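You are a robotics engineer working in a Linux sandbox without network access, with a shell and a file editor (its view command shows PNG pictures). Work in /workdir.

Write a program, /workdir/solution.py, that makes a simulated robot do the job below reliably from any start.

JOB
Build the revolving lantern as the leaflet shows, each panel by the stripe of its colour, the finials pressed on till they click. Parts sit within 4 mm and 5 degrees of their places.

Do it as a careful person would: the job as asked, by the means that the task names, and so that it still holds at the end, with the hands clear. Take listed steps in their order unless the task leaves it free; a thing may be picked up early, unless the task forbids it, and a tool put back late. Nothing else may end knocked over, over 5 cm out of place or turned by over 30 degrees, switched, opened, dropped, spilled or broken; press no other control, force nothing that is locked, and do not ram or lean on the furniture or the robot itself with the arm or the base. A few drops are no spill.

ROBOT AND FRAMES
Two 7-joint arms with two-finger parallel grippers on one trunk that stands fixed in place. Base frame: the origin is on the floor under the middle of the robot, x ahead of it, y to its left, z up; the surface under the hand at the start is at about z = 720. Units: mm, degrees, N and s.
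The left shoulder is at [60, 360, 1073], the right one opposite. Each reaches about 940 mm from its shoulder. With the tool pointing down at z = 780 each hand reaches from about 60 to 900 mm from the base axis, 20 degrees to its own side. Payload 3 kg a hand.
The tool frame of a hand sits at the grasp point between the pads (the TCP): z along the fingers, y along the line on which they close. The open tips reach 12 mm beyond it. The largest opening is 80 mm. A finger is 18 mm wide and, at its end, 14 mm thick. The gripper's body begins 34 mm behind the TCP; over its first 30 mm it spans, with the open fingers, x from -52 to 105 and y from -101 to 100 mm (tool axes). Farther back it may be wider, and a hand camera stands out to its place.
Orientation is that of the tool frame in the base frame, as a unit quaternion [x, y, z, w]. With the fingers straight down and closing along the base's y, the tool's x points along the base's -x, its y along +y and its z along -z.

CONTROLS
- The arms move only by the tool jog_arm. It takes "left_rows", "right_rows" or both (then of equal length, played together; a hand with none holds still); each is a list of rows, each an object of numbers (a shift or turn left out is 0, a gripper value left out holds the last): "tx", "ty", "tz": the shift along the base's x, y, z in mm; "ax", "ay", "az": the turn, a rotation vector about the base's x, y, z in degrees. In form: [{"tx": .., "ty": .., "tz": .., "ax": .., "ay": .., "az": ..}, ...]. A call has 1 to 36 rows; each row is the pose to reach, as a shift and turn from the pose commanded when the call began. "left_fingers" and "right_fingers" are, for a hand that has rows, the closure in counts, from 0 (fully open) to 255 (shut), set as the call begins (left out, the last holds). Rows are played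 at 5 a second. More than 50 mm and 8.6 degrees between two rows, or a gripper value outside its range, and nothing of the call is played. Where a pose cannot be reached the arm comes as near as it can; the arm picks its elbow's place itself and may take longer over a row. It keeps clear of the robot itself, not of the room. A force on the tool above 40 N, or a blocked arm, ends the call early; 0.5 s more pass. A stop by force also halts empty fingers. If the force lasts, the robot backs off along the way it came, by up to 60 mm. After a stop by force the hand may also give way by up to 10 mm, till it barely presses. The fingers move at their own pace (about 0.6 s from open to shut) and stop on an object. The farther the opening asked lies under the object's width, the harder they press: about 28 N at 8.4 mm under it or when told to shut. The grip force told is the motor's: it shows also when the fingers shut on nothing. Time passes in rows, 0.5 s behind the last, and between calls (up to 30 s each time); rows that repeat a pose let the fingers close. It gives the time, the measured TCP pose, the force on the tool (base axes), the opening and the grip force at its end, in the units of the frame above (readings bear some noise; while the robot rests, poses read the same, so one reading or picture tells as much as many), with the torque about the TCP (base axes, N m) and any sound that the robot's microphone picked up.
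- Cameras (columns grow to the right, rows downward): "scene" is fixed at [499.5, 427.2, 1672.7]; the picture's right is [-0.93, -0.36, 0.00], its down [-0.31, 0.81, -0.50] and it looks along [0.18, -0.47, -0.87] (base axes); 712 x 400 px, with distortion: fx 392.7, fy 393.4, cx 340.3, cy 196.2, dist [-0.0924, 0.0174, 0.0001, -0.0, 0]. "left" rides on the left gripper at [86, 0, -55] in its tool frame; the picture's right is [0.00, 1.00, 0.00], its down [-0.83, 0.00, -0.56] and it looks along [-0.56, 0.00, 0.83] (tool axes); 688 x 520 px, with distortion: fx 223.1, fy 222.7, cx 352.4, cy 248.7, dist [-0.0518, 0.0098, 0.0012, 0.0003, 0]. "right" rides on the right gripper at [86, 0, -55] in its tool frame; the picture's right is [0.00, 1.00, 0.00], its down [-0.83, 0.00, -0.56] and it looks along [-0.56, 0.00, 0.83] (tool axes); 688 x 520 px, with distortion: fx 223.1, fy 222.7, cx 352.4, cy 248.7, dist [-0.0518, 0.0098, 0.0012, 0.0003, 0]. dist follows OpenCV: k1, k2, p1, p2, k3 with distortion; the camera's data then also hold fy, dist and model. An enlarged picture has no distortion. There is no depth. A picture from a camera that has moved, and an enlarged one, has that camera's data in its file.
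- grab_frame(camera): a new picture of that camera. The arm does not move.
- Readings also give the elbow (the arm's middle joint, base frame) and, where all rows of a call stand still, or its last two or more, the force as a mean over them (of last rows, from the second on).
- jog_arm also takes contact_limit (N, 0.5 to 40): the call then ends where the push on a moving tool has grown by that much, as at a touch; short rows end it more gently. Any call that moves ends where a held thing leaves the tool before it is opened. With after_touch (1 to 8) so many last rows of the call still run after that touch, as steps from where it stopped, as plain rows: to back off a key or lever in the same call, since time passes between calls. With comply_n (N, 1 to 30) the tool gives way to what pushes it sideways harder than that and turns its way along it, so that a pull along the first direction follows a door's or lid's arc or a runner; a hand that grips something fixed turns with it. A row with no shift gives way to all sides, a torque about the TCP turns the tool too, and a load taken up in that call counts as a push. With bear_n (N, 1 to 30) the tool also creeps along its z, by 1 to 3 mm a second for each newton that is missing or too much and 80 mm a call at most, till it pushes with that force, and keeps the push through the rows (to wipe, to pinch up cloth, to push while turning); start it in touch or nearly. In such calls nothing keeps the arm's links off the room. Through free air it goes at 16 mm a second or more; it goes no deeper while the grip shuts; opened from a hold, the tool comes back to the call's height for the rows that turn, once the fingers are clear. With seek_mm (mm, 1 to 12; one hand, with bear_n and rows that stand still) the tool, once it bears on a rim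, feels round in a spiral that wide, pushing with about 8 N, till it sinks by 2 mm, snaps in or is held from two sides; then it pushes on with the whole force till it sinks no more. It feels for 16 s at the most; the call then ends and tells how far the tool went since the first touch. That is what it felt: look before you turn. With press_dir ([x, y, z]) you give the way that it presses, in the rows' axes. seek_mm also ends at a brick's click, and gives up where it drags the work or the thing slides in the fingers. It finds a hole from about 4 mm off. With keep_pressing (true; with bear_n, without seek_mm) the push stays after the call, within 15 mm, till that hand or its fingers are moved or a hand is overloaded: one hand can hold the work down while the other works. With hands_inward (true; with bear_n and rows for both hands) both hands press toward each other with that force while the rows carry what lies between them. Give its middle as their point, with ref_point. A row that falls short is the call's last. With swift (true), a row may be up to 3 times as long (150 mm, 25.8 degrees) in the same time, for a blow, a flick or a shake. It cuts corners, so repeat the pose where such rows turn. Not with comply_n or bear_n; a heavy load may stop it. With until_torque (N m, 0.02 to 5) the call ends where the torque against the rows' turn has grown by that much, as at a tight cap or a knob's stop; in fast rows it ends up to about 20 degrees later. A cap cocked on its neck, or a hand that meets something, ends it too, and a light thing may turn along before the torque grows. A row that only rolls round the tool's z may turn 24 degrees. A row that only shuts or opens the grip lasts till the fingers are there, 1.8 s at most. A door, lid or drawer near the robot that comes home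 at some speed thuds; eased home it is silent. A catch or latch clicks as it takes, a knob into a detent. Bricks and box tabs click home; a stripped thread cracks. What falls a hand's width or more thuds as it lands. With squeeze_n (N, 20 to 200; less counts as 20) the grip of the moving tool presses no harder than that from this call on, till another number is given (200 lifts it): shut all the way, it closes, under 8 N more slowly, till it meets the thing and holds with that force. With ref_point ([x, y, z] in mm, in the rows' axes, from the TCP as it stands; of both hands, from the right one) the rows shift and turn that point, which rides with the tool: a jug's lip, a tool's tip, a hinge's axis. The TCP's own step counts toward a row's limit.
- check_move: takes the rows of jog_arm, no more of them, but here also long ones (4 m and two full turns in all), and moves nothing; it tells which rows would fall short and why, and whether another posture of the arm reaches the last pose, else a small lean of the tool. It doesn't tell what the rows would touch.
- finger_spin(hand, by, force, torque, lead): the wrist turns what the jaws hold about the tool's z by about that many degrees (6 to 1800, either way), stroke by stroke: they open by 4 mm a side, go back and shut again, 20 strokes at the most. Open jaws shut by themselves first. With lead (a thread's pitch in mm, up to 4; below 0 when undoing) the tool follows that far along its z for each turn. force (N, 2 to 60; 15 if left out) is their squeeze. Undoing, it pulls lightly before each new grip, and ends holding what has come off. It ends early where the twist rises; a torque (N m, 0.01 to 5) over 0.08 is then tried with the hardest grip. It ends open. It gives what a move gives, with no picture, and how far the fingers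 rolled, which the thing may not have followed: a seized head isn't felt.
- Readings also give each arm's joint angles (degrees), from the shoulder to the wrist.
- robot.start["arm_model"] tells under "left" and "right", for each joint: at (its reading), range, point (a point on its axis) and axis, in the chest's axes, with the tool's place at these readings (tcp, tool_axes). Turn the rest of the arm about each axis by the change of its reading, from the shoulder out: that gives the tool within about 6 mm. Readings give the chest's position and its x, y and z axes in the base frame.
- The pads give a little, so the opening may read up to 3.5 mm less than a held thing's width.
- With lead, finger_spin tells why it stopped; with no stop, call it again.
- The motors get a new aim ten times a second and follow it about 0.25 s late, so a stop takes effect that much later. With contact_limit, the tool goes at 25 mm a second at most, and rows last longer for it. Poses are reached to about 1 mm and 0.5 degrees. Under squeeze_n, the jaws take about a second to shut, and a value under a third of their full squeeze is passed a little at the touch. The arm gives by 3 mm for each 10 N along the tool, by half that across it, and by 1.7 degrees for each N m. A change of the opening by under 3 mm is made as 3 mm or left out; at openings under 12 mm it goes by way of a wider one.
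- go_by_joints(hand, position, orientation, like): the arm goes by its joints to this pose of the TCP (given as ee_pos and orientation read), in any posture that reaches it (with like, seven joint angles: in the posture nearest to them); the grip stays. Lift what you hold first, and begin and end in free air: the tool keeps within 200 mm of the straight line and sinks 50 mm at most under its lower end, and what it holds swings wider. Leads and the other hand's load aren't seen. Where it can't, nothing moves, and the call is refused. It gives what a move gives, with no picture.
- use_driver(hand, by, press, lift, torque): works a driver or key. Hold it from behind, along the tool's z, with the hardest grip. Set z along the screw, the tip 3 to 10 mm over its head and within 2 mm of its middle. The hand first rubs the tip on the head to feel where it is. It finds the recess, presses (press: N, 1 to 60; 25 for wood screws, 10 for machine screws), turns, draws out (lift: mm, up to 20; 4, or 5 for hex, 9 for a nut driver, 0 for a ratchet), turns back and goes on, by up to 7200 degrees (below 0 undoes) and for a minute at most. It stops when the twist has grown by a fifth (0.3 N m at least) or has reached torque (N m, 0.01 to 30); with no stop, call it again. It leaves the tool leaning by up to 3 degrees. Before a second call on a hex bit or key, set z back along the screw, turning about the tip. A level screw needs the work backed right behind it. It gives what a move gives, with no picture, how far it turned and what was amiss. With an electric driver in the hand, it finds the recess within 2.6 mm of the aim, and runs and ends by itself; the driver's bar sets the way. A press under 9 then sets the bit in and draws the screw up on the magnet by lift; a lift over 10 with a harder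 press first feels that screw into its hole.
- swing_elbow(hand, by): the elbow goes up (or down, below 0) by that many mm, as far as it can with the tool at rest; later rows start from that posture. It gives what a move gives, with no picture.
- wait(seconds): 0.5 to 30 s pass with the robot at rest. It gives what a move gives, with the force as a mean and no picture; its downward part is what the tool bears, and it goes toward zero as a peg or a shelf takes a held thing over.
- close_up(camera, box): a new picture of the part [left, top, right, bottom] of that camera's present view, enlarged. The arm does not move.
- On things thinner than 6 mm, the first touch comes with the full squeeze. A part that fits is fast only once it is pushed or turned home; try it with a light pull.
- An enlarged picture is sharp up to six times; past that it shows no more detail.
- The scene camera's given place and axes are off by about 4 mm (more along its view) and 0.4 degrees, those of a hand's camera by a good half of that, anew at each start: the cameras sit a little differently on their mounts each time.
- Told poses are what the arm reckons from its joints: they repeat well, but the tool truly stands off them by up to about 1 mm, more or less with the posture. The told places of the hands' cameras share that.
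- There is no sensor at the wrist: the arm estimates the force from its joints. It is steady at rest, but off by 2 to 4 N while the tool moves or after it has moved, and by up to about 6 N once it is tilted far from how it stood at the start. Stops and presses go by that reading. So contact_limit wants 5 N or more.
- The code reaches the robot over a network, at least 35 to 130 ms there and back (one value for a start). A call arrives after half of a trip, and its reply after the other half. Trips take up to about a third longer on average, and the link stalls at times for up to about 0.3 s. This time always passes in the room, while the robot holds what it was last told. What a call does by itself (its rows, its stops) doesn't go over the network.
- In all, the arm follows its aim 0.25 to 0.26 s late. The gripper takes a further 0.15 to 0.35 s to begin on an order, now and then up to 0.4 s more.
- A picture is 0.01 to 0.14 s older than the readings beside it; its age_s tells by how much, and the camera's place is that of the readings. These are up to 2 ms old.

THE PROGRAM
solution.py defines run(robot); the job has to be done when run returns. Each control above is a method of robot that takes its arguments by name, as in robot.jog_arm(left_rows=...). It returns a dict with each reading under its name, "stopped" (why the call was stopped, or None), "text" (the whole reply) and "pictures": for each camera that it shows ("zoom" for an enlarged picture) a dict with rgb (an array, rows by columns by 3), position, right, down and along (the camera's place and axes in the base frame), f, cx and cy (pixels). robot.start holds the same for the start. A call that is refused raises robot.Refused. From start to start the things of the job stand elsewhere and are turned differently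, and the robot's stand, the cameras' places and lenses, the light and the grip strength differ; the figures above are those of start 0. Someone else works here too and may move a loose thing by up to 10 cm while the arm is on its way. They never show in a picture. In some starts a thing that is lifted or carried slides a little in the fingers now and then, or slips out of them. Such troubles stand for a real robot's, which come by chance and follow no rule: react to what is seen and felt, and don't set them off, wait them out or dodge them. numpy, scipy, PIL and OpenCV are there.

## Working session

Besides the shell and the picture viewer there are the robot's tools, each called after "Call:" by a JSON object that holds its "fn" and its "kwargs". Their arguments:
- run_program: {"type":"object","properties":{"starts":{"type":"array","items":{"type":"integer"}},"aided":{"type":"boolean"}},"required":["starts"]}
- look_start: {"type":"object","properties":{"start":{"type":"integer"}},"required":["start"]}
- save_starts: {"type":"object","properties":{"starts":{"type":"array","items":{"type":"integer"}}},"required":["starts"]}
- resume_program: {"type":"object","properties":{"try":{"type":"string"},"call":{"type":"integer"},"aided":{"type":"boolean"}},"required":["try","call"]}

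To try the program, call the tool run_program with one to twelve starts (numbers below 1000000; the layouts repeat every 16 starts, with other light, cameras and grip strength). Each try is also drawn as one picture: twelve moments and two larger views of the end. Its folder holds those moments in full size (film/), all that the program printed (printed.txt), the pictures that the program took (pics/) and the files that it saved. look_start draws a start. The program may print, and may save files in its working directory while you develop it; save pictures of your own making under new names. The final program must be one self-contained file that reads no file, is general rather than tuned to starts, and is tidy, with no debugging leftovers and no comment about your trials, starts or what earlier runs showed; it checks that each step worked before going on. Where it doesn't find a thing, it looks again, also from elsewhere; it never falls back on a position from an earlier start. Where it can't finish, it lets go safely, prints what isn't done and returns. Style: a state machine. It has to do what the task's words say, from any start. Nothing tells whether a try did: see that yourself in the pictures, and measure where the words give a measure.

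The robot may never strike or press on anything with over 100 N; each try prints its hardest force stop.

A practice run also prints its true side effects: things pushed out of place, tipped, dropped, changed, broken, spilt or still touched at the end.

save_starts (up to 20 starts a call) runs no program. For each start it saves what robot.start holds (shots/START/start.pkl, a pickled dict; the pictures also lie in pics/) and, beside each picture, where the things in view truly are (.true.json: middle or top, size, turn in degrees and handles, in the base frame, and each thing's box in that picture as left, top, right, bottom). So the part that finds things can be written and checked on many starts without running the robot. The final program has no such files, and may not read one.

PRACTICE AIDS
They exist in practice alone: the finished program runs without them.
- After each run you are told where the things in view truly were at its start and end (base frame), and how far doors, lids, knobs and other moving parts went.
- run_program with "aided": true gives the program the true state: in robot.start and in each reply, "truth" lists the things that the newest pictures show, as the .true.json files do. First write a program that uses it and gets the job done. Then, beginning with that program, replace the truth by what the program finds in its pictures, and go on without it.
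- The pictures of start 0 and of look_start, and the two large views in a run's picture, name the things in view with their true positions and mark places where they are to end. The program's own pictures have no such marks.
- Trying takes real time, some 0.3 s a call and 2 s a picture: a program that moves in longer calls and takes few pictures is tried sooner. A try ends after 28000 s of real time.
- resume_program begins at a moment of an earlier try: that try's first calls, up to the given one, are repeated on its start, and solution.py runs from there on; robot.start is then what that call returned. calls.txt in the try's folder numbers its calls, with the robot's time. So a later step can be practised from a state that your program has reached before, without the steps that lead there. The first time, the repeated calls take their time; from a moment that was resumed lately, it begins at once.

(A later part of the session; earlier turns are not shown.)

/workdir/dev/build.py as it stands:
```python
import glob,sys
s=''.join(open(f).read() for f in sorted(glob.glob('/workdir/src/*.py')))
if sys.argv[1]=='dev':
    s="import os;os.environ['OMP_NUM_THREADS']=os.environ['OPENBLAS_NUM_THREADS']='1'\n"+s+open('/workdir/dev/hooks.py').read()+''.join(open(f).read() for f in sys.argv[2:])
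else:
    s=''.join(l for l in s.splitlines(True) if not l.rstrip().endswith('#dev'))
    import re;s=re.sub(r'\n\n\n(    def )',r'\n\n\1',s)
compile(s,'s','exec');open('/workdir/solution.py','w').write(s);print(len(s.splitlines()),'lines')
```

Call:
{"fn": "run_program", "kwargs": {"starts": [112,113,114,115,116,117,118,119,120,121,122,123]}}

```text
start 112: the program ran to its end; ended at 929 s after 561 calls; force stops 0; side effects: none; picture: runs/042_start112/film.png
truly, at the start (base frame, mm): lantern post middle [615.0, 270.0, 811.0], turned -90.0 degrees; red lantern panel middle [782.0, -305.0, 791.0], turned -90.0 degrees; lantern post middle [615.0, 220.0, 811.0], turned -90.0 degrees; yellow lantern panel middle [717.0, -305.0, 791.0], turned -90.0 degrees; lantern post middle [615.0, 170.0, 811.0], turned -90.0 degrees; red lantern panel middle [717.0, -442.0, 791.0], turned -90.0 degrees; lantern post middle [615.0, 120.0, 811.0], turned -90.0 degrees; yellow lantern panel middle [782.0, -442.0, 791.0], turned -90.0 degrees; battery tea light middle [841.0, -489.0, 749.0], turned 145.0 degrees; battery tea light middle [825.0, -193.0, 749.0], turned 1.0 degrees; lantern spindle middle [615.0, 320.0, 791.0], turned -90.0 degrees; carp carousel middle [644.0, -349.0, 766.0], turned -46.0 degrees; lantern crown middle [760.0, 190.0, 744.0], turned -90.0 degrees; gilt finial middle [651.0, -37.0, 741.0], turned -137.0 degrees; gilt finial middle [648.0, -72.0, 741.0], turned 176.0 degrees; gilt finial middle [610.0, -110.0, 744.0], turned -90.0 degrees
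truly, at the end (base frame, mm): lantern post middle [702.0, -138.0, 819.0], turned -90.0 degrees; red lantern panel middle [702.0, -80.0, 819.0], turned -90.0 degrees; lantern post middle [818.0, -138.0, 819.0], turned 180.0 degrees; yellow lantern panel middle [761.0, -23.0, 819.0], turned 180.0 degrees; lantern post middle [702.0, -22.0, 819.0], turned -180.0 degrees; red lantern panel middle [819.0, -80.0, 819.0], turned -90.0 degrees; lantern post middle [818.0, -22.0, 819.0], turned -180.0 degrees; yellow lantern panel middle [761.0, -138.0, 819.0], turned 0.0 degrees; battery tea light middle [759.0, -111.0, 771.0], turned 24.0 degrees; battery tea light middle [759.0, -49.0, 771.0], turned 83.0 degrees; lantern spindle middle [760.0, -80.0, 798.0], turned -75.0 degrees; carp carousel middle [760.0, -80.0, 838.0], turned -31.0 degrees; lantern crown middle [759.0, -80.0, 884.0], turned -90.0 degrees; gilt finial middle [702.0, -22.0, 901.0], turned 164.0 degrees; gilt finial middle [818.0, -23.0, 901.0], turned 147.0 degrees; gilt finial middle [702.0, -137.0, 901.0], turned -95.0 degrees
The lantern is built.

start 113: the program ran to its end; ended at 901 s after 566 calls; force stops 0; side effects: none; picture: runs/042_start113/film.png
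truly, at the start (base frame, mm): lantern post middle [665.0, 220.0, 811.0], turned -90.0 degrees; red lantern panel middle [832.0, -355.0, 791.0], turned -90.0 degrees; lantern post middle [665.0, 170.0, 811.0], turned -90.0 degrees; yellow lantern panel middle [767.0, -355.0, 791.0], turned -90.0 degrees; lantern post middle [665.0, 120.0, 811.0], turned -90.0 degrees; red lantern panel middle [767.0, -492.0, 791.0], turned -90.0 degrees; lantern post middle [665.0, 70.0, 811.0], turned -90.0 degrees; yellow lantern panel middle [832.0, -492.0, 791.0], turned -90.0 degrees; battery tea light middle [814.0, -265.0, 749.0], turned 46.0 degrees; battery tea light middle [595.0, -443.0, 743.0], turned 162.0 degrees; lantern spindle middle [665.0, 270.0, 791.0], turned -90.0 degrees; carp carousel middle [614.0, -295.0, 766.0], turned -5.0 degrees; lantern crown middle [810.0, 140.0, 744.0], turned -90.0 degrees; gilt finial middle [660.0, -40.0, 744.0], turned -90.0 degrees; gilt finial middle [665.0, -117.0, 741.0], turned 85.0 degrees; gilt finial middle [660.0, -160.0, 744.0], turned -90.0 degrees
truly, at the end (base frame, mm): lantern post middle [751.0, -187.0, 819.0], turned -90.0 degrees; red lantern panel middle [751.0, -130.0, 819.0], turned -90.0 degrees; lantern post middle [867.0, -187.0, 819.0], turned -180.0 degrees; yellow lantern panel middle [808.0, -73.0, 819.0], turned 180.0 degrees; lantern post middle [751.0, -72.0, 819.0], turned -180.0 degrees; red lantern panel middle [866.0, -130.0, 819.0], turned -90.0 degrees; lantern post middle [867.0, -72.0, 819.0], turned -180.0 degrees; yellow lantern panel middle [808.0, -187.0, 819.0], turned 0.0 degrees; battery tea light middle [808.0, -160.0, 771.0], turned -16.0 degrees; lantern spindle middle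 [809.0, -130.0, 798.0], turned -84.0 degrees; carp carousel middle [808.0, -130.0, 838.0], turned 5.0 degrees; lantern crown middle [809.0, -130.0, 884.0], turned -90.0 degrees; gilt finial middle [867.0, -187.0, 901.0], turned -95.0 degrees; gilt finial middle [751.0, -72.0, 901.0], turned 165.0 degrees; gilt finial middle [751.0, -187.0, 901.0], turned -48.0 degrees; gilt finial middle [867.0, -72.0, 901.0], turned -72.0 degrees
The lantern is built.

start 114: the program ran to its end; ended at 921 s after 581 calls; force stops 1, the hardest at 40 N; side effects: none; picture: runs/042_start114/film.png
truly, at the start (base frame, mm): lantern post middle [615.0, 370.0, 811.0], turned -90.0 degrees; red lantern panel middle [782.0, -205.0, 791.0], turned -90.0 degrees; lantern post middle [615.0, 320.0, 811.0], turned -90.0 degrees; yellow lantern panel middle [717.0, -205.0, 791.0], turned -90.0 degrees; lantern post middle [615.0, 270.0, 811.0], turned -90.0 degrees; red lantern panel middle [717.0, -342.0, 791.0], turned -90.0 degrees; lantern post middle [615.0, 220.0, 811.0], turned -90.0 degrees; yellow lantern panel middle [782.0, -342.0, 791.0], turned -90.0 degrees; battery tea light middle [611.0, -416.0, 743.0], turned 86.0 degrees; battery tea light middle [594.0, -292.0, 749.0], turned -70.0 degrees; lantern spindle middle [615.0, 420.0, 791.0], turned -90.0 degrees; carp carousel middle [635.0, -128.0, 766.0], turned -1.0 degrees; lantern crown middle [760.0, 290.0, 744.0], turned -90.0 degrees; gilt finial middle [637.0, 85.0, 741.0], turned 134.0 degrees; gilt finial middle [610.0, 50.0, 744.0], turned -90.0 degrees; gilt finial middle [653.0, 18.0, 741.0], turned 160.0 degrees
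truly, at the end (base frame, mm): lantern post middle [701.0, -37.0, 819.0], turned -90.0 degrees; red lantern panel middle [701.0, 20.0, 819.0], turned -90.0 degrees; lantern post middle [817.0, -37.0, 819.0], turned 0.0 degrees; yellow lantern panel middle [758.0, 77.0, 819.0], turned 180.0 degrees; lantern post middle [701.0, 78.0, 819.0], turned 0.0 degrees; red lantern panel middle [816.0, 21.0, 819.0], turned -90.0 degrees; lantern post middle [817.0, 78.0, 819.0], turned 180.0 degrees; yellow lantern panel middle [759.0, -37.0, 819.0], turned 180.0 degrees; battery tea light middle [758.0, -10.0, 771.0], turned 177.0 degrees; battery tea light middle [759.0, 51.0, 771.0], turned -50.0 degrees; lantern spindle middle [759.0, 20.0, 798.0], turned -73.0 degrees; carp carousel middle [758.0, 20.0, 838.0], turned 15.0 degrees; lantern crown middle [759.0, 20.0, 884.0], turned -180.0 degrees; gilt finial middle [701.0, -37.0, 901.0], turned -173.0 degrees; gilt finial middle [817.0, 78.0, 901.0], turned -88.0 degrees; gilt finial middle [817.0, -37.0, 901.0], turned -170.0 degrees
The lantern is built.

start 115: the program ran to its end; ended at 1142 s after 662 calls; force stops 0; side effects: none; picture: runs/042_start115/film.png
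truly, at the start (base frame, mm): lantern post middle [665.0, 270.0, 811.0], turned -90.0 degrees; red lantern panel middle [832.0, -305.0, 791.0], turned -90.0 degrees; lantern post middle [665.0, 220.0, 811.0], turned -90.0 degrees; yellow lantern panel middle [767.0, -305.0, 791.0], turned -90.0 degrees; lantern post middle [665.0, 170.0, 811.0], turned -90.0 degrees; red lantern panel middle [767.0, -442.0, 791.0], turned -90.0 degrees; lantern post middle [665.0, 120.0, 811.0], turned -90.0 degrees; yellow lantern panel middle [832.0, -442.0, 791.0], turned -90.0 degrees; battery tea light middle [886.0, -260.0, 749.0], turned 8.0 degrees; battery tea light middle [915.0, -482.0, 749.0], turned -155.0 degrees; lantern spindle middle [665.0, 320.0, 791.0], turned -90.0 degrees; carp carousel middle [635.0, -457.0, 766.0], turned -55.0 degrees; lantern crown middle [810.0, 190.0, 744.0], turned -90.0 degrees; gilt finial middle [696.0, 24.0, 741.0], turned 133.0 degrees; gilt finial middle [690.0, -31.0, 741.0], turned -167.0 degrees; gilt finial middle [681.0, -120.0, 741.0], turned -166.0 degrees
truly, at the end (base frame, mm): lantern post middle [751.0, -139.0, 819.0], turned -90.0 degrees; red lantern panel middle [750.0, -81.0, 819.0], turned 90.0 degrees; lantern post middle [750.0, -23.0, 819.0], turned 0.0 degrees; yellow lantern panel middle [808.0, -138.0, 819.0], turned -180.0 degrees; lantern post middle [866.0, -23.0, 819.0], turned -180.0 degrees; red lantern panel middle [866.0, -80.0, 819.0], turned -90.0 degrees; lantern post middle [867.0, -138.0, 819.0], turned -180.0 degrees; yellow lantern panel middle [807.0, -24.0, 819.0], turned 0.0 degrees; battery tea light middle [808.0, -111.0, 771.0], turned 129.0 degrees; battery tea light middle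 [808.0, -51.0, 771.0], turned 168.0 degrees; lantern spindle middle [809.0, -81.0, 798.0], turned -75.0 degrees; carp carousel middle [808.0, -81.0, 838.0], turned -27.0 degrees; lantern crown middle [808.0, -81.0, 884.0], turned -90.0 degrees; gilt finial middle [751.0, -139.0, 901.0], turned 172.0 degrees; gilt finial middle [867.0, -138.0, 901.0], turned -170.0 degrees; gilt finial middle [750.0, -23.0, 901.0], turned -170.0 degrees
Trouble: a crown has slipped out of the fingers.
The lantern is built.

start 116: the program ran to its end; ended at 848 s after 539 calls; force stops 0; side effects: none; picture: runs/042_start116/film.png
truly, at the start (base frame, mm): lantern post middle [615.0, 170.0, 811.0], turned -90.0 degrees; red lantern panel middle [782.0, -405.0, 791.0], turned -90.0 degrees; lantern post middle [615.0, 120.0, 811.0], turned -90.0 degrees; yellow lantern panel middle [717.0, -405.0, 791.0], turned -90.0 degrees; lantern post middle [615.0, 70.0, 811.0], turned -90.0 degrees; red lantern panel middle [717.0, -542.0, 791.0], turned -90.0 degrees; lantern post middle [615.0, 20.0, 811.0], turned -90.0 degrees; yellow lantern panel middle [782.0, -542.0, 791.0], turned -90.0 degrees; battery tea light middle [832.0, -421.0, 749.0], turned 36.0 degrees; battery tea light middle [696.0, -626.0, 737.0], turned 173.0 degrees; lantern spindle middle [615.0, 220.0, 791.0], turned -90.0 degrees; carp carousel middle [627.0, -342.0, 766.0], turned -83.0 degrees; lantern crown middle [760.0, 90.0, 744.0], turned -90.0 degrees; gilt finial middle [610.0, -90.0, 744.0], turned -90.0 degrees; gilt finial middle [610.0, -150.0, 744.0], turned -90.0 degrees; gilt finial middle [640.0, -192.0, 741.0], turned 117.0 degrees
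truly, at the end (base frame, mm): lantern post middle [818.0, -238.0, 819.0], turned -180.0 degrees; red lantern panel middle [703.0, -180.0, 819.0], turned -90.0 degrees; lantern post middle [702.0, -122.0, 819.0], turned -180.0 degrees; yellow lantern panel middle [761.0, -238.0, 819.0], turned 0.0 degrees; lantern post middle [702.0, -238.0, 819.0], turned -90.0 degrees; red lantern panel middle [818.0, -180.0, 819.0], turned -90.0 degrees; lantern post middle [818.0, -122.0, 819.0], turned -180.0 degrees; yellow lantern panel middle [761.0, -122.0, 819.0], turned 0.0 degrees; battery tea light middle [761.0, -211.0, 771.0], turned 15.0 degrees; lantern spindle middle [760.0, -180.0, 798.0], turned -54.0 degrees; carp carousel middle [760.0, -180.0, 838.0], turned -76.0 degrees; lantern crown middle [759.0, -181.0, 884.0], turned 180.0 degrees; gilt finial middle [818.0, -238.0, 901.0], turned -96.0 degrees; gilt finial middle [818.0, -122.0, 901.0], turned -86.0 degrees; gilt finial middle [702.0, -122.0, 901.0], turned 177.0 degrees; gilt finial middle [702.0, -238.0, 901.0], turned 114.0 degrees
The lantern is built.

start 117: the program ran to its end; ended at 1039 s after 621 calls; force stops 0; side effects: none; picture: runs/042_start117/film.png
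truly, at the start (base frame, mm): lantern post middle [665.0, 170.0, 811.0], turned -90.0 degrees; red lantern panel middle [832.0, -405.0, 791.0], turned -90.0 degrees; lantern post middle [665.0, 120.0, 811.0], turned -90.0 degrees; yellow lantern panel middle [767.0, -405.0, 791.0], turned -90.0 degrees; lantern post middle [665.0, 70.0, 811.0], turned -90.0 degrees; red lantern panel middle [767.0, -542.0, 791.0], turned -90.0 degrees; lantern post middle [665.0, 20.0, 811.0], turned -90.0 degrees; yellow lantern panel middle [832.0, -542.0, 791.0], turned -90.0 degrees; battery tea light middle [588.0, -459.0, 737.0], turned 42.0 degrees; battery tea light middle [899.0, -432.0, 749.0], turned 109.0 degrees; lantern spindle middle [665.0, 220.0, 791.0], turned -90.0 degrees; carp carousel middle [700.0, -565.0, 766.0], turned 77.0 degrees; lantern crown middle [810.0, 90.0, 744.0], turned -90.0 degrees; gilt finial middle [673.0, -137.0, 741.0], turned -117.0 degrees; gilt finial middle [686.0, -196.0, 741.0], turned -146.0 degrees; gilt finial middle [699.0, -226.0, 741.0], turned 102.0 degrees
truly, at the end (base frame, mm): lantern post middle [750.0, -235.0, 819.0], turned -90.0 degrees; red lantern panel middle [750.0, -178.0, 819.0], turned -90.0 degrees; lantern post middle [750.0, -120.0, 819.0], turned 180.0 degrees; yellow lantern panel middle [807.0, -121.0, 819.0], turned 0.0 degrees; lantern post middle [866.0, -120.0, 819.0], turned 180.0 degrees; red lantern panel middle [865.0, -178.0, 819.0], turned -90.0 degrees; lantern post middle [866.0, -236.0, 819.0], turned 180.0 degrees; yellow lantern panel middle [807.0, -235.0, 819.0], turned 0.0 degrees; battery tea light middle [808.0, -148.0, 771.0], turned 65.0 degrees; battery tea light middle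 [808.0, -208.0, 771.0], turned 80.0 degrees; lantern spindle middle [808.0, -178.0, 798.0], turned -66.0 degrees; carp carousel middle [807.0, -178.0, 838.0], turned 94.0 degrees; lantern crown middle [807.0, -177.0, 884.0], turned -91.0 degrees; gilt finial middle [750.0, -235.0, 901.0], turned -167.0 degrees; gilt finial middle [866.0, -236.0, 901.0], turned 133.0 degrees; gilt finial middle [750.0, -120.0, 901.0], turned 121.0 degrees
The lantern is built.

start 118: the program ran to its end; ended at 879 s after 567 calls; force stops 0; side effects: none; picture: runs/042_start118/film.png
truly, at the start (base frame, mm): lantern post middle [665.0, 220.0, 811.0], turned -90.0 degrees; red lantern panel middle [832.0, -355.0, 791.0], turned -90.0 degrees; lantern post middle [665.0, 170.0, 811.0], turned -90.0 degrees; yellow lantern panel middle [767.0, -355.0, 791.0], turned -90.0 degrees; lantern post middle [665.0, 120.0, 811.0], turned -90.0 degrees; red lantern panel middle [767.0, -492.0, 791.0], turned -90.0 degrees; lantern post middle [665.0, 70.0, 811.0], turned -90.0 degrees; yellow lantern panel middle [832.0, -492.0, 791.0], turned -90.0 degrees; battery tea light middle [649.0, -518.0, 749.0], turned 78.0 degrees; battery tea light middle [596.0, -171.0, 743.0], turned 168.0 degrees; lantern spindle middle [665.0, 270.0, 791.0], turned -90.0 degrees; carp carousel middle [898.0, -436.0, 766.0], turned -44.0 degrees; lantern crown middle [810.0, 140.0, 744.0], turned -90.0 degrees; gilt finial middle [660.0, -40.0, 744.0], turned -90.0 degrees; gilt finial middle [705.0, -124.0, 741.0], turned 121.0 degrees; gilt finial middle [660.0, -160.0, 744.0], turned -90.0 degrees
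truly, at the end (base frame, mm): lantern post middle [751.0, -188.0, 819.0], turned -180.0 degrees; red lantern panel middle [751.0, -130.0, 819.0], turned -90.0 degrees; lantern post middle [750.0, -72.0, 819.0], turned 0.0 degrees; yellow lantern panel middle [807.0, -73.0, 819.0], turned -180.0 degrees; lantern post middle [866.0, -72.0, 819.0], turned -180.0 degrees; red lantern panel middle [866.0, -129.0, 819.0], turned -90.0 degrees; lantern post middle [867.0, -187.0, 819.0], turned -180.0 degrees; yellow lantern panel middle [808.0, -186.0, 819.0], turned 0.0 degrees; lantern spindle middle [809.0, -130.0, 798.0], turned -97.0 degrees; carp carousel middle [808.0, -130.0, 838.0], turned -19.0 degrees; lantern crown middle [808.0, -130.0, 884.0], turned -90.0 degrees; gilt finial middle [867.0, -187.0, 901.0], turned -119.0 degrees; gilt finial middle [751.0, -188.0, 901.0], turned -164.0 degrees; gilt finial middle [866.0, -72.0, 901.0], turned -40.0 degrees; gilt finial middle [750.0, -72.0, 901.0], turned -165.0 degrees
The lantern is built.

start 119: the program ran to its end; ended at 808 s after 514 calls; force stops 0; side effects: none; picture: runs/042_start119/film.png
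truly, at the start (base frame, mm): lantern post middle [615.0, 270.0, 811.0], turned -90.0 degrees; red lantern panel middle [782.0, -305.0, 791.0], turned -90.0 degrees; lantern post middle [615.0, 220.0, 811.0], turned -90.0 degrees; yellow lantern panel middle [717.0, -305.0, 791.0], turned -90.0 degrees; lantern post middle [615.0, 170.0, 811.0], turned -90.0 degrees; red lantern panel middle [717.0, -442.0, 791.0], turned -90.0 degrees; lantern post middle [615.0, 120.0, 811.0], turned -90.0 degrees; yellow lantern panel middle [782.0, -442.0, 791.0], turned -90.0 degrees; battery tea light middle [571.0, 66.0, 749.0], turned -75.0 degrees; battery tea light middle [835.0, -358.0, 749.0], turned 132.0 degrees; lantern spindle middle [615.0, 320.0, 791.0], turned -90.0 degrees; carp carousel middle [566.0, -509.0, 761.0], turned -76.0 degrees; lantern crown middle [760.0, 190.0, 744.0], turned -90.0 degrees; gilt finial middle [639.0, 13.0, 741.0], turned 105.0 degrees; gilt finial middle [635.0, -54.0, 741.0], turned 59.0 degrees; gilt finial middle [610.0, -110.0, 744.0], turned -90.0 degrees
truly, at the end (base frame, mm): lantern post middle [702.0, -138.0, 819.0], turned -90.0 degrees; red lantern panel middle [702.0, -80.0, 819.0], turned -90.0 degrees; lantern post middle [702.0, -22.0, 819.0], turned 0.0 degrees; yellow lantern panel middle [761.0, -23.0, 819.0], turned -180.0 degrees; lantern post middle [818.0, -138.0, 819.0], turned 180.0 degrees; red lantern panel middle [818.0, -80.0, 819.0], turned -90.0 degrees; lantern post middle [818.0, -22.0, 819.0], turned 180.0 degrees; yellow lantern panel middle [760.0, -138.0, 819.0], turned 0.0 degrees; battery tea light middle [760.0, -49.0, 771.0], turned -79.0 degrees; battery tea light middle [760.0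, -110.0, 771.0], turned 127.0 degrees; lantern spindle middle [760.0, -80.0, 798.0], turned -68.0 degrees; carp carousel middle [759.0, -80.0, 838.0], turned -37.0 degrees; lantern crown middle [759.0, -81.0, 884.0], turned -90.0 degrees; gilt finial middle [702.0, -138.0, 901.0], turned 177.0 degrees; gilt finial middle [702.0, -22.0, 901.0], turned -111.0 degrees; gilt finial middle [819.0, -22.0, 901.0], turned -99.0 degrees
The lantern is built.

start 120: the program ran to its end; ended at 979 s after 599 calls; force stops 0; side effects: none; picture: runs/042_start120/film.png
truly, at the start (base frame, mm): lantern post middle [665.0, 320.0, 811.0], turned -90.0 degrees; red lantern panel middle [832.0, -255.0, 791.0], turned -90.0 degrees; lantern post middle [665.0, 270.0, 811.0], turned -90.0 degrees; yellow lantern panel middle [767.0, -255.0, 791.0], turned -90.0 degrees; lantern post middle [665.0, 220.0, 811.0], turned -90.0 degrees; red lantern panel middle [767.0, -392.0, 791.0], turned -90.0 degrees; lantern post middle [665.0, 170.0, 811.0], turned -90.0 degrees; yellow lantern panel middle [832.0, -392.0, 791.0], turned -90.0 degrees; battery tea light middle [893.0, -170.0, 749.0], turned 147.0 degrees; battery tea light middle [592.0, -330.0, 737.0], turned -40.0 degrees; lantern spindle middle [665.0, 370.0, 791.0], turned -90.0 degrees; carp carousel middle [692.0, -198.0, 766.0], turned 61.0 degrees; lantern crown middle [810.0, 240.0, 744.0], turned -90.0 degrees; gilt finial middle [687.0, 43.0, 741.0], turned 126.0 degrees; gilt finial middle [660.0, -18.0, 741.0], turned 165.0 degrees; gilt finial middle [660.0, -60.0, 744.0], turned -90.0 degrees
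truly, at the end (base frame, mm): lantern post middle [752.0, -89.0, 819.0], turned -90.0 degrees; red lantern panel middle [751.0, -31.0, 819.0], turned 90.0 degrees; lantern post middle [751.0, 26.0, 819.0], turned 0.0 degrees; yellow lantern panel middle [808.0, 26.0, 819.0], turned -180.0 degrees; lantern post middle [867.0, 27.0, 819.0], turned -180.0 degrees; red lantern panel middle [867.0, -30.0, 819.0], turned -90.0 degrees; lantern post middle [868.0, -88.0, 819.0], turned -180.0 degrees; yellow lantern panel middle [809.0, -88.0, 819.0], turned 0.0 degrees; battery tea light middle [809.0, -61.0, 771.0], turned 107.0 degrees; lantern spindle middle [810.0, -31.0, 798.0], turned -72.0 degrees; carp carousel middle [809.0, -32.0, 838.0], turned 79.0 degrees; lantern crown middle [810.0, -32.0, 884.0], turned -90.0 degrees; gilt finial middle [751.0, 26.0, 901.0], turned 7.0 degrees; gilt finial middle [867.0, 27.0, 901.0], turned -154.0 degrees; gilt finial middle [868.0, -88.0, 901.0], turned -122.0 degrees; gilt finial middle [752.0, -89.0, 901.0], turned 169.0 degrees
The lantern is built.

start 121: the program ran to its end; ended at 998 s after 614 calls; force stops 0; side effects: none; picture: runs/042_start121/film.png
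truly, at the start (base frame, mm): lantern post middle [665.0, 220.0, 811.0], turned -90.0 degrees; red lantern panel middle [832.0, -355.0, 791.0], turned -90.0 degrees; lantern post middle [665.0, 170.0, 811.0], turned -90.0 degrees; yellow lantern panel middle [767.0, -355.0, 791.0], turned -90.0 degrees; lantern post middle [665.0, 120.0, 811.0], turned -90.0 degrees; red lantern panel middle [767.0, -492.0, 791.0], turned -90.0 degrees; lantern post middle [665.0, 70.0, 811.0], turned -90.0 degrees; yellow lantern panel middle [832.0, -492.0, 791.0], turned -90.0 degrees; battery tea light middle [898.0, -261.0, 749.0], turned 175.0 degrees; battery tea light middle [588.0, -349.0, 737.0], turned 75.0 degrees; lantern spindle middle [665.0, 270.0, 791.0], turned -90.0 degrees; carp carousel middle [905.0, -477.0, 766.0], turned 30.0 degrees; lantern crown middle [810.0, 140.0, 744.0], turned -90.0 degrees; gilt finial middle [660.0, -40.0, 744.0], turned -90.0 degrees; gilt finial middle [660.0, -100.0, 744.0], turned -90.0 degrees; gilt finial middle [701.0, -129.0, 741.0], turned 115.0 degrees
truly, at the end (base frame, mm): lantern post middle [750.0, -188.0, 819.0], turned -180.0 degrees; red lantern panel middle [750.0, -130.0, 819.0], turned -90.0 degrees; lantern post middle [749.0, -72.0, 819.0], turned 0.0 degrees; yellow lantern panel middle [807.0, -73.0, 819.0], turned -180.0 degrees; lantern post middle [866.0, -187.0, 819.0], turned -180.0 degrees; red lantern panel middle [865.0, -130.0, 819.0], turned -90.0 degrees; lantern post middle [865.0, -72.0, 819.0], turned -180.0 degrees; yellow lantern panel middle [807.0, -187.0, 819.0], turned -180.0 degrees; battery tea light middle [807.0, -160.0, 771.0], turned -176.0 degrees; battery tea light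 middle [807.0, -100.0, 771.0], turned 90.0 degrees; lantern spindle middle [807.0, -130.0, 798.0], turned -92.0 degrees; carp carousel middle [807.0, -131.0, 838.0], turned 53.0 degrees; lantern crown middle [807.0, -130.0, 884.0], turned -90.0 degrees; gilt finial middle [866.0, -187.0, 901.0], turned -86.0 degrees; gilt finial middle [865.0, -72.0, 901.0], turned -80.0 degrees; gilt finial middle [749.0, -72.0, 901.0], turned -165.0 degrees
The lantern is built.

start 122: the program ran to its end; ended at 827 s after 528 calls; force stops 0; side effects: none; picture: runs/042_start122/film.png
truly, at the start (base frame, mm): lantern post middle [615.0, 170.0, 811.0], turned -90.0 degrees; red lantern panel middle [782.0, -405.0, 791.0], turned -90.0 degrees; lantern post middle [615.0, 120.0, 811.0], turned -90.0 degrees; yellow lantern panel middle [717.0, -405.0, 791.0], turned -90.0 degrees; lantern post middle [615.0, 70.0, 811.0], turned -90.0 degrees; red lantern panel middle [717.0, -542.0, 791.0], turned -90.0 degrees; lantern post middle [615.0, 20.0, 811.0], turned -90.0 degrees; yellow lantern panel middle [782.0, -542.0, 791.0], turned -90.0 degrees; battery tea light middle [547.0, -294.0, 743.0], turned 32.0 degrees; battery tea light middle [547.0, -460.0, 743.0], turned 32.0 degrees; lantern spindle middle [615.0, 220.0, 791.0], turned -90.0 degrees; carp carousel middle [585.0, -540.0, 766.0], turned -141.0 degrees; lantern crown middle [760.0, 90.0, 744.0], turned -90.0 degrees; gilt finial middle [626.0, -98.0, 741.0], turned 173.0 degrees; gilt finial middle [612.0, -168.0, 741.0], turned -135.0 degrees; gilt finial middle [618.0, -214.0, 741.0], turned 146.0 degrees
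truly, at the end (base frame, mm): lantern post middle [702.0, -122.0, 819.0], turned -180.0 degrees; red lantern panel middle [703.0, -180.0, 819.0], turned 90.0 degrees; lantern post middle [818.0, -238.0, 819.0], turned 180.0 degrees; yellow lantern panel middle [761.0, -122.0, 819.0], turned 0.0 degrees; lantern post middle [702.0, -238.0, 819.0], turned -91.0 degrees; red lantern panel middle [819.0, -180.0, 819.0], turned 90.0 degrees; lantern post middle [818.0, -122.0, 819.0], turned 180.0 degrees; yellow lantern panel middle [761.0, -238.0, 819.0], turned 0.0 degrees; battery tea light middle [760.0, -149.0, 771.0], turned 64.0 degrees; battery tea light middle [759.0, -211.0, 771.0], turned 44.0 degrees; lantern spindle middle [760.0, -180.0, 798.0], turned -58.0 degrees; carp carousel middle [760.0, -180.0, 838.0], turned -112.0 degrees; lantern crown middle [760.0, -181.0, 884.0], turned -180.0 degrees; gilt finial middle [702.0, -122.0, 901.0], turned 177.0 degrees; gilt finial middle [818.0, -122.0, 901.0], turned -177.0 degrees; gilt finial middle [702.0, -238.0, 901.0], turned 104.0 degrees
The lantern is built.

start 123: the program ran to its end; ended at 826 s after 518 calls; force stops 0; side effects: none; picture: runs/042_start123/film.png
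truly, at the start (base frame, mm): lantern post middle [615.0, 270.0, 811.0], turned -90.0 degrees; red lantern panel middle [782.0, -305.0, 791.0], turned -90.0 degrees; lantern post middle [615.0, 220.0, 811.0], turned -90.0 degrees; yellow lantern panel middle [717.0, -305.0, 791.0], turned -90.0 degrees; lantern post middle [615.0, 170.0, 811.0], turned -90.0 degrees; red lantern panel middle [717.0, -442.0, 791.0], turned -90.0 degrees; lantern post middle [615.0, 120.0, 811.0], turned -90.0 degrees; yellow lantern panel middle [782.0, -442.0, 791.0], turned -90.0 degrees; battery tea light middle [546.0, -45.0, 743.0], turned 79.0 degrees; battery tea light middle [697.0, -202.0, 749.0], turned -70.0 degrees; lantern spindle middle [615.0, 320.0, 791.0], turned -90.0 degrees; carp carousel middle [656.0, -532.0, 760.0], turned 51.0 degrees; lantern crown middle [760.0, 190.0, 744.0], turned -90.0 degrees; gilt finial middle [649.0, -3.0, 741.0], turned 162.0 degrees; gilt finial middle [610.0, -50.0, 744.0], turned -90.0 degrees; gilt finial middle [642.0, -64.0, 741.0], turned 87.0 degrees
truly, at the end (base frame, mm): lantern post middle [701.0, -139.0, 819.0], turned -90.0 degrees; red lantern panel middle [701.0, -81.0, 819.0], turned -89.0 degrees; lantern post middle [700.0, -23.0, 819.0], turned 1.0 degrees; yellow lantern panel middle [760.0, -138.0, 819.0], turned -180.0 degrees; lantern post middle [817.0, -138.0, 819.0], turned -180.0 degrees; red lantern panel middle [817.0, -80.0, 819.0], turned -89.0 degrees; lantern post middle [816.0, -22.0, 819.0], turned -180.0 degrees; yellow lantern panel middle [757.0, -22.0, 819.0], turned 0.0 degrees; battery tea light middle [758.0, -111.0, 771.0], turned -64.0 degrees; battery tea light middle [757.0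, -50.0, 771.0], turned -8.0 degrees; lantern spindle middle [758.0, -81.0, 798.0], turned -74.0 degrees; carp carousel middle [757.0, -80.0, 838.0], turned 85.0 degrees; lantern crown middle [758.0, -81.0, 884.0], turned -90.0 degrees; gilt finial middle [700.0, -23.0, 901.0], turned 158.0 degrees; gilt finial middle [817.0, -138.0, 901.0], turned -99.0 degrees; gilt finial middle [701.0, -139.0, 901.0], turned -172.0 degrees
The lantern is built.
```

```bash
cd /workdir; ls runs/042_start114 runs/042_start114/film | head -40; grep -n -i "force\|stop" runs/042_start114/calls.txt | head; ls runs/042_start114/pics | tail -3; python - <<'EOF'
import cv2,glob,numpy as np
ims=[]
for s in range(112,124):
    f=sorted(glob.glob(f'/workdir/runs/042_start{s}/pics/*_zoom.png'),key=lambda f:int(f.split('/')[-1].split('_')[0]))[-1]
    im=cv2.resize(cv2.imread(f),(480,362),interpolation=cv2.INTER_AREA);cv2.putText(im,str(s),(5,25),0,.8,(255,255,255),2);ims.append(im)
cv2.imwrite('/workdir/a.png',np.vstack([np.hstack(ims[i:i+4]) for i in (0,4,8)]))
EOF
```

```text
runs/042_start114:
calls.txt
film
film.png
pics
printed.txt
solution.py

runs/042_start114/film:
00_0s.png
01_46s.png
02_73s.png
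03_114s.png
04_163s.png
05_232s.png
06_291s.png
07_406s.png
08_502s.png
09_696s.png
10_817s.png
11_921s.png
629_zoom.png
631_zoom.json
631_zoom.png
```

View /workdir/a.png

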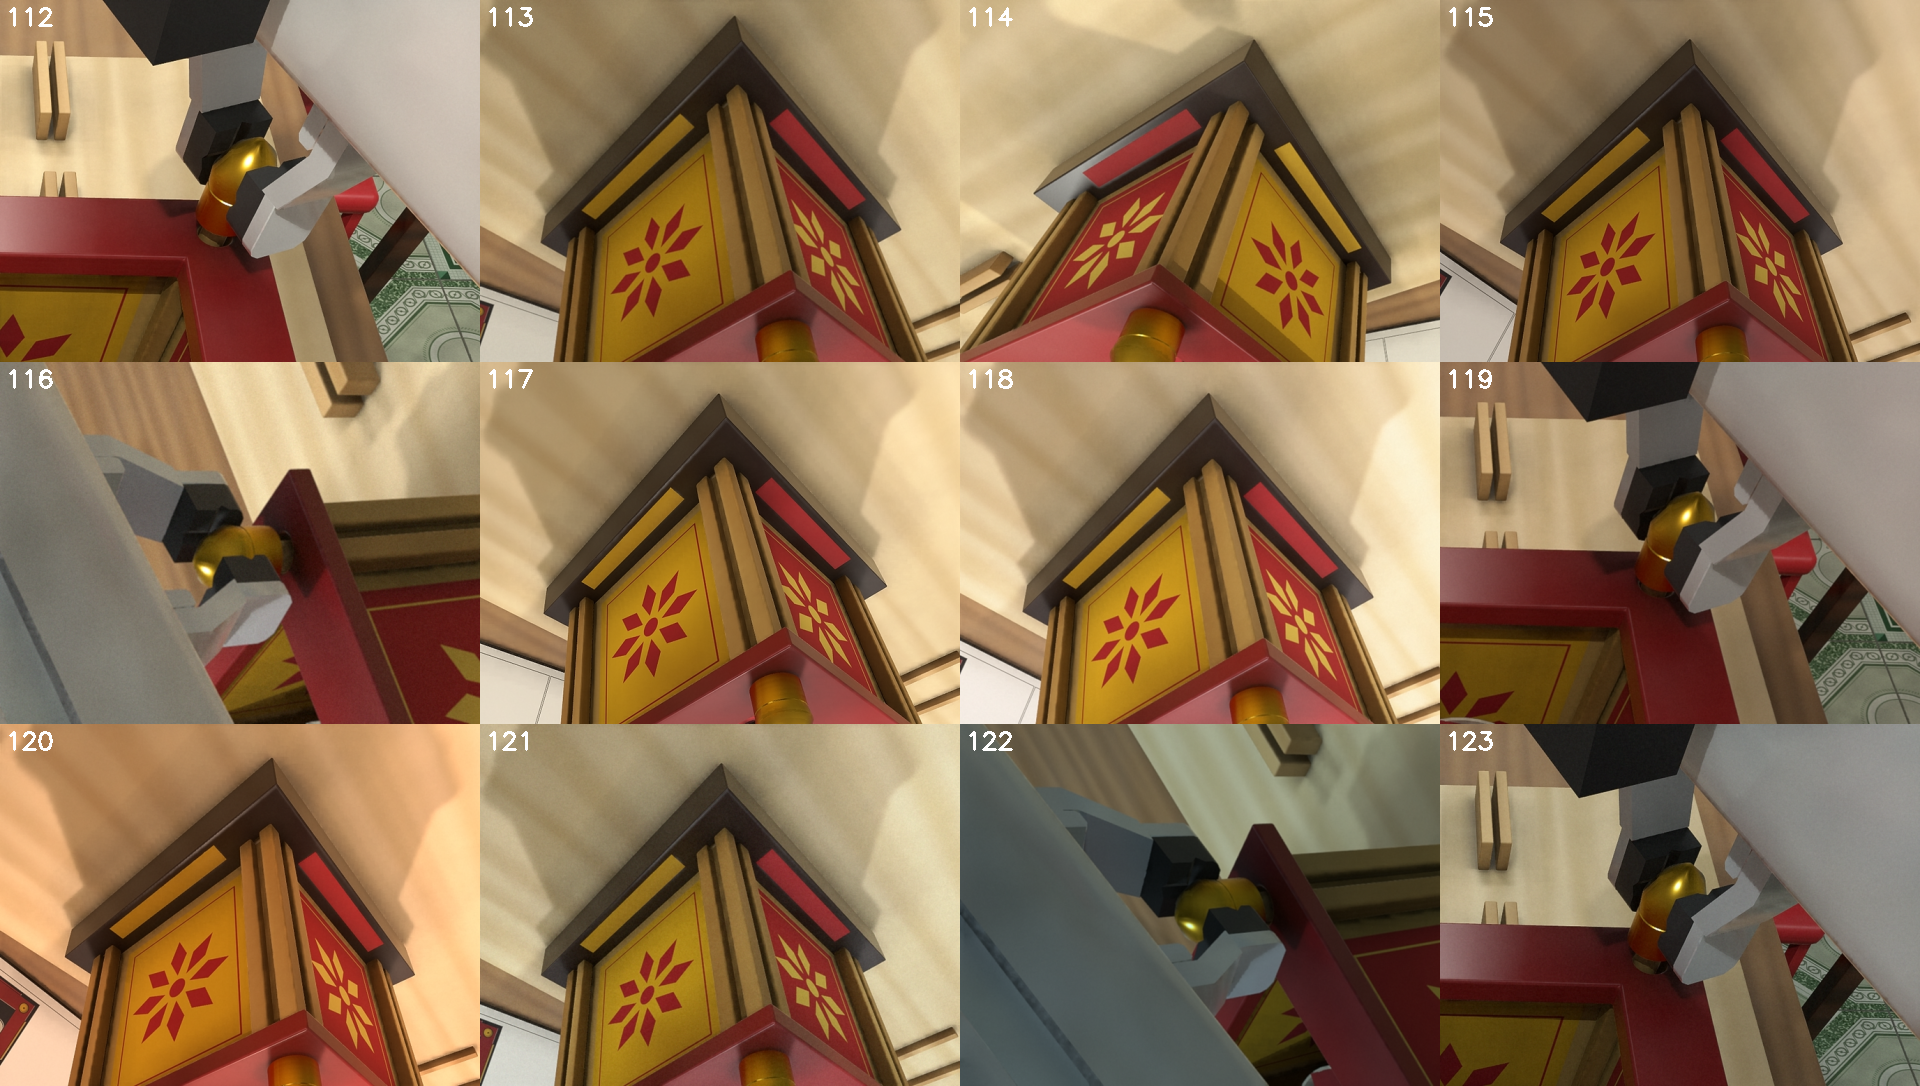

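View /workdir/runs/042_start114/film.png

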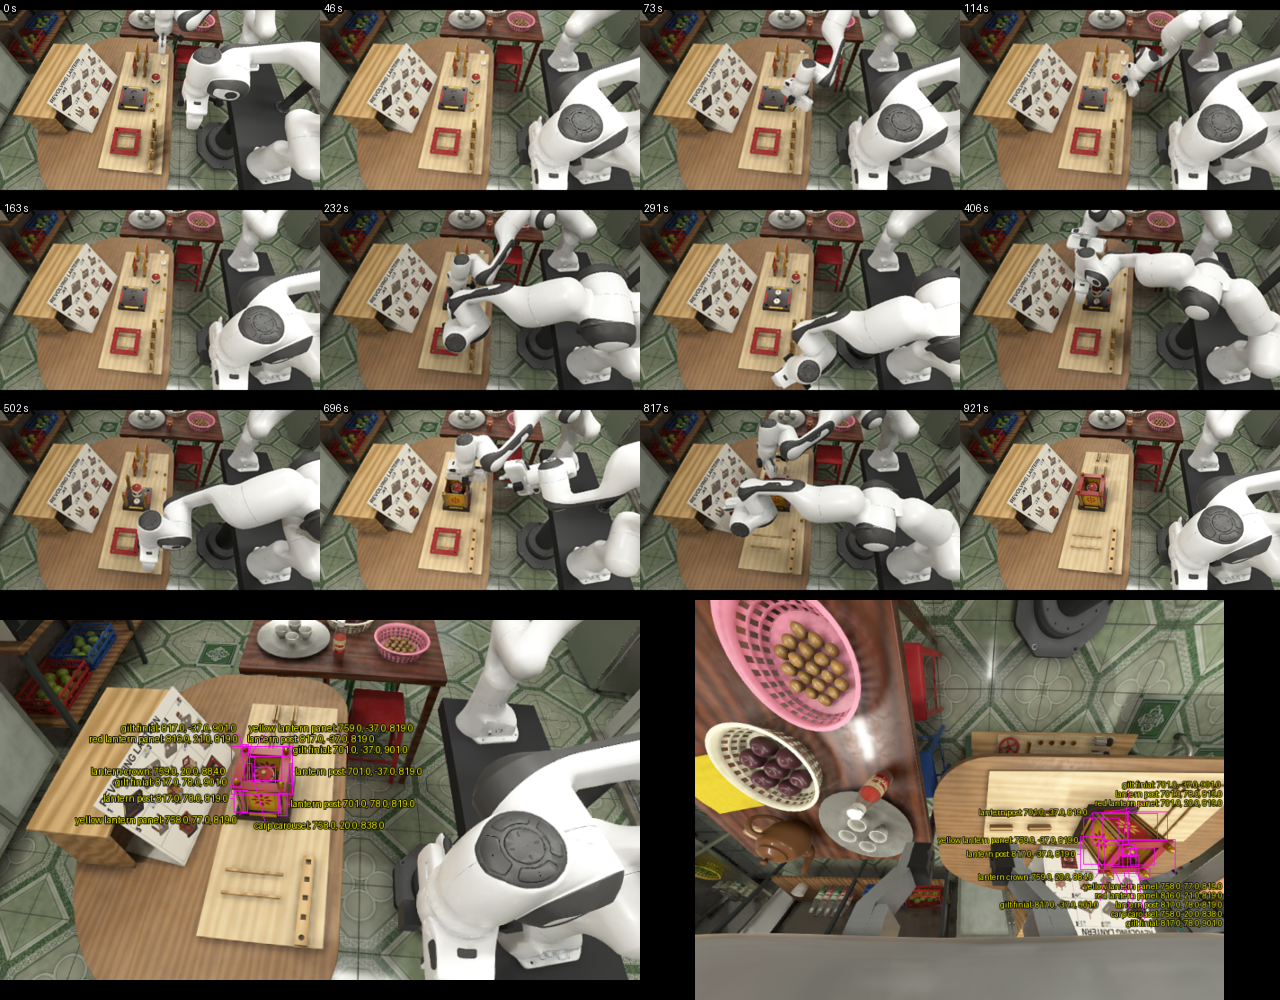

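```bash
cd /workdir; python dev/build.py dev
```

```text
2904 lines
```

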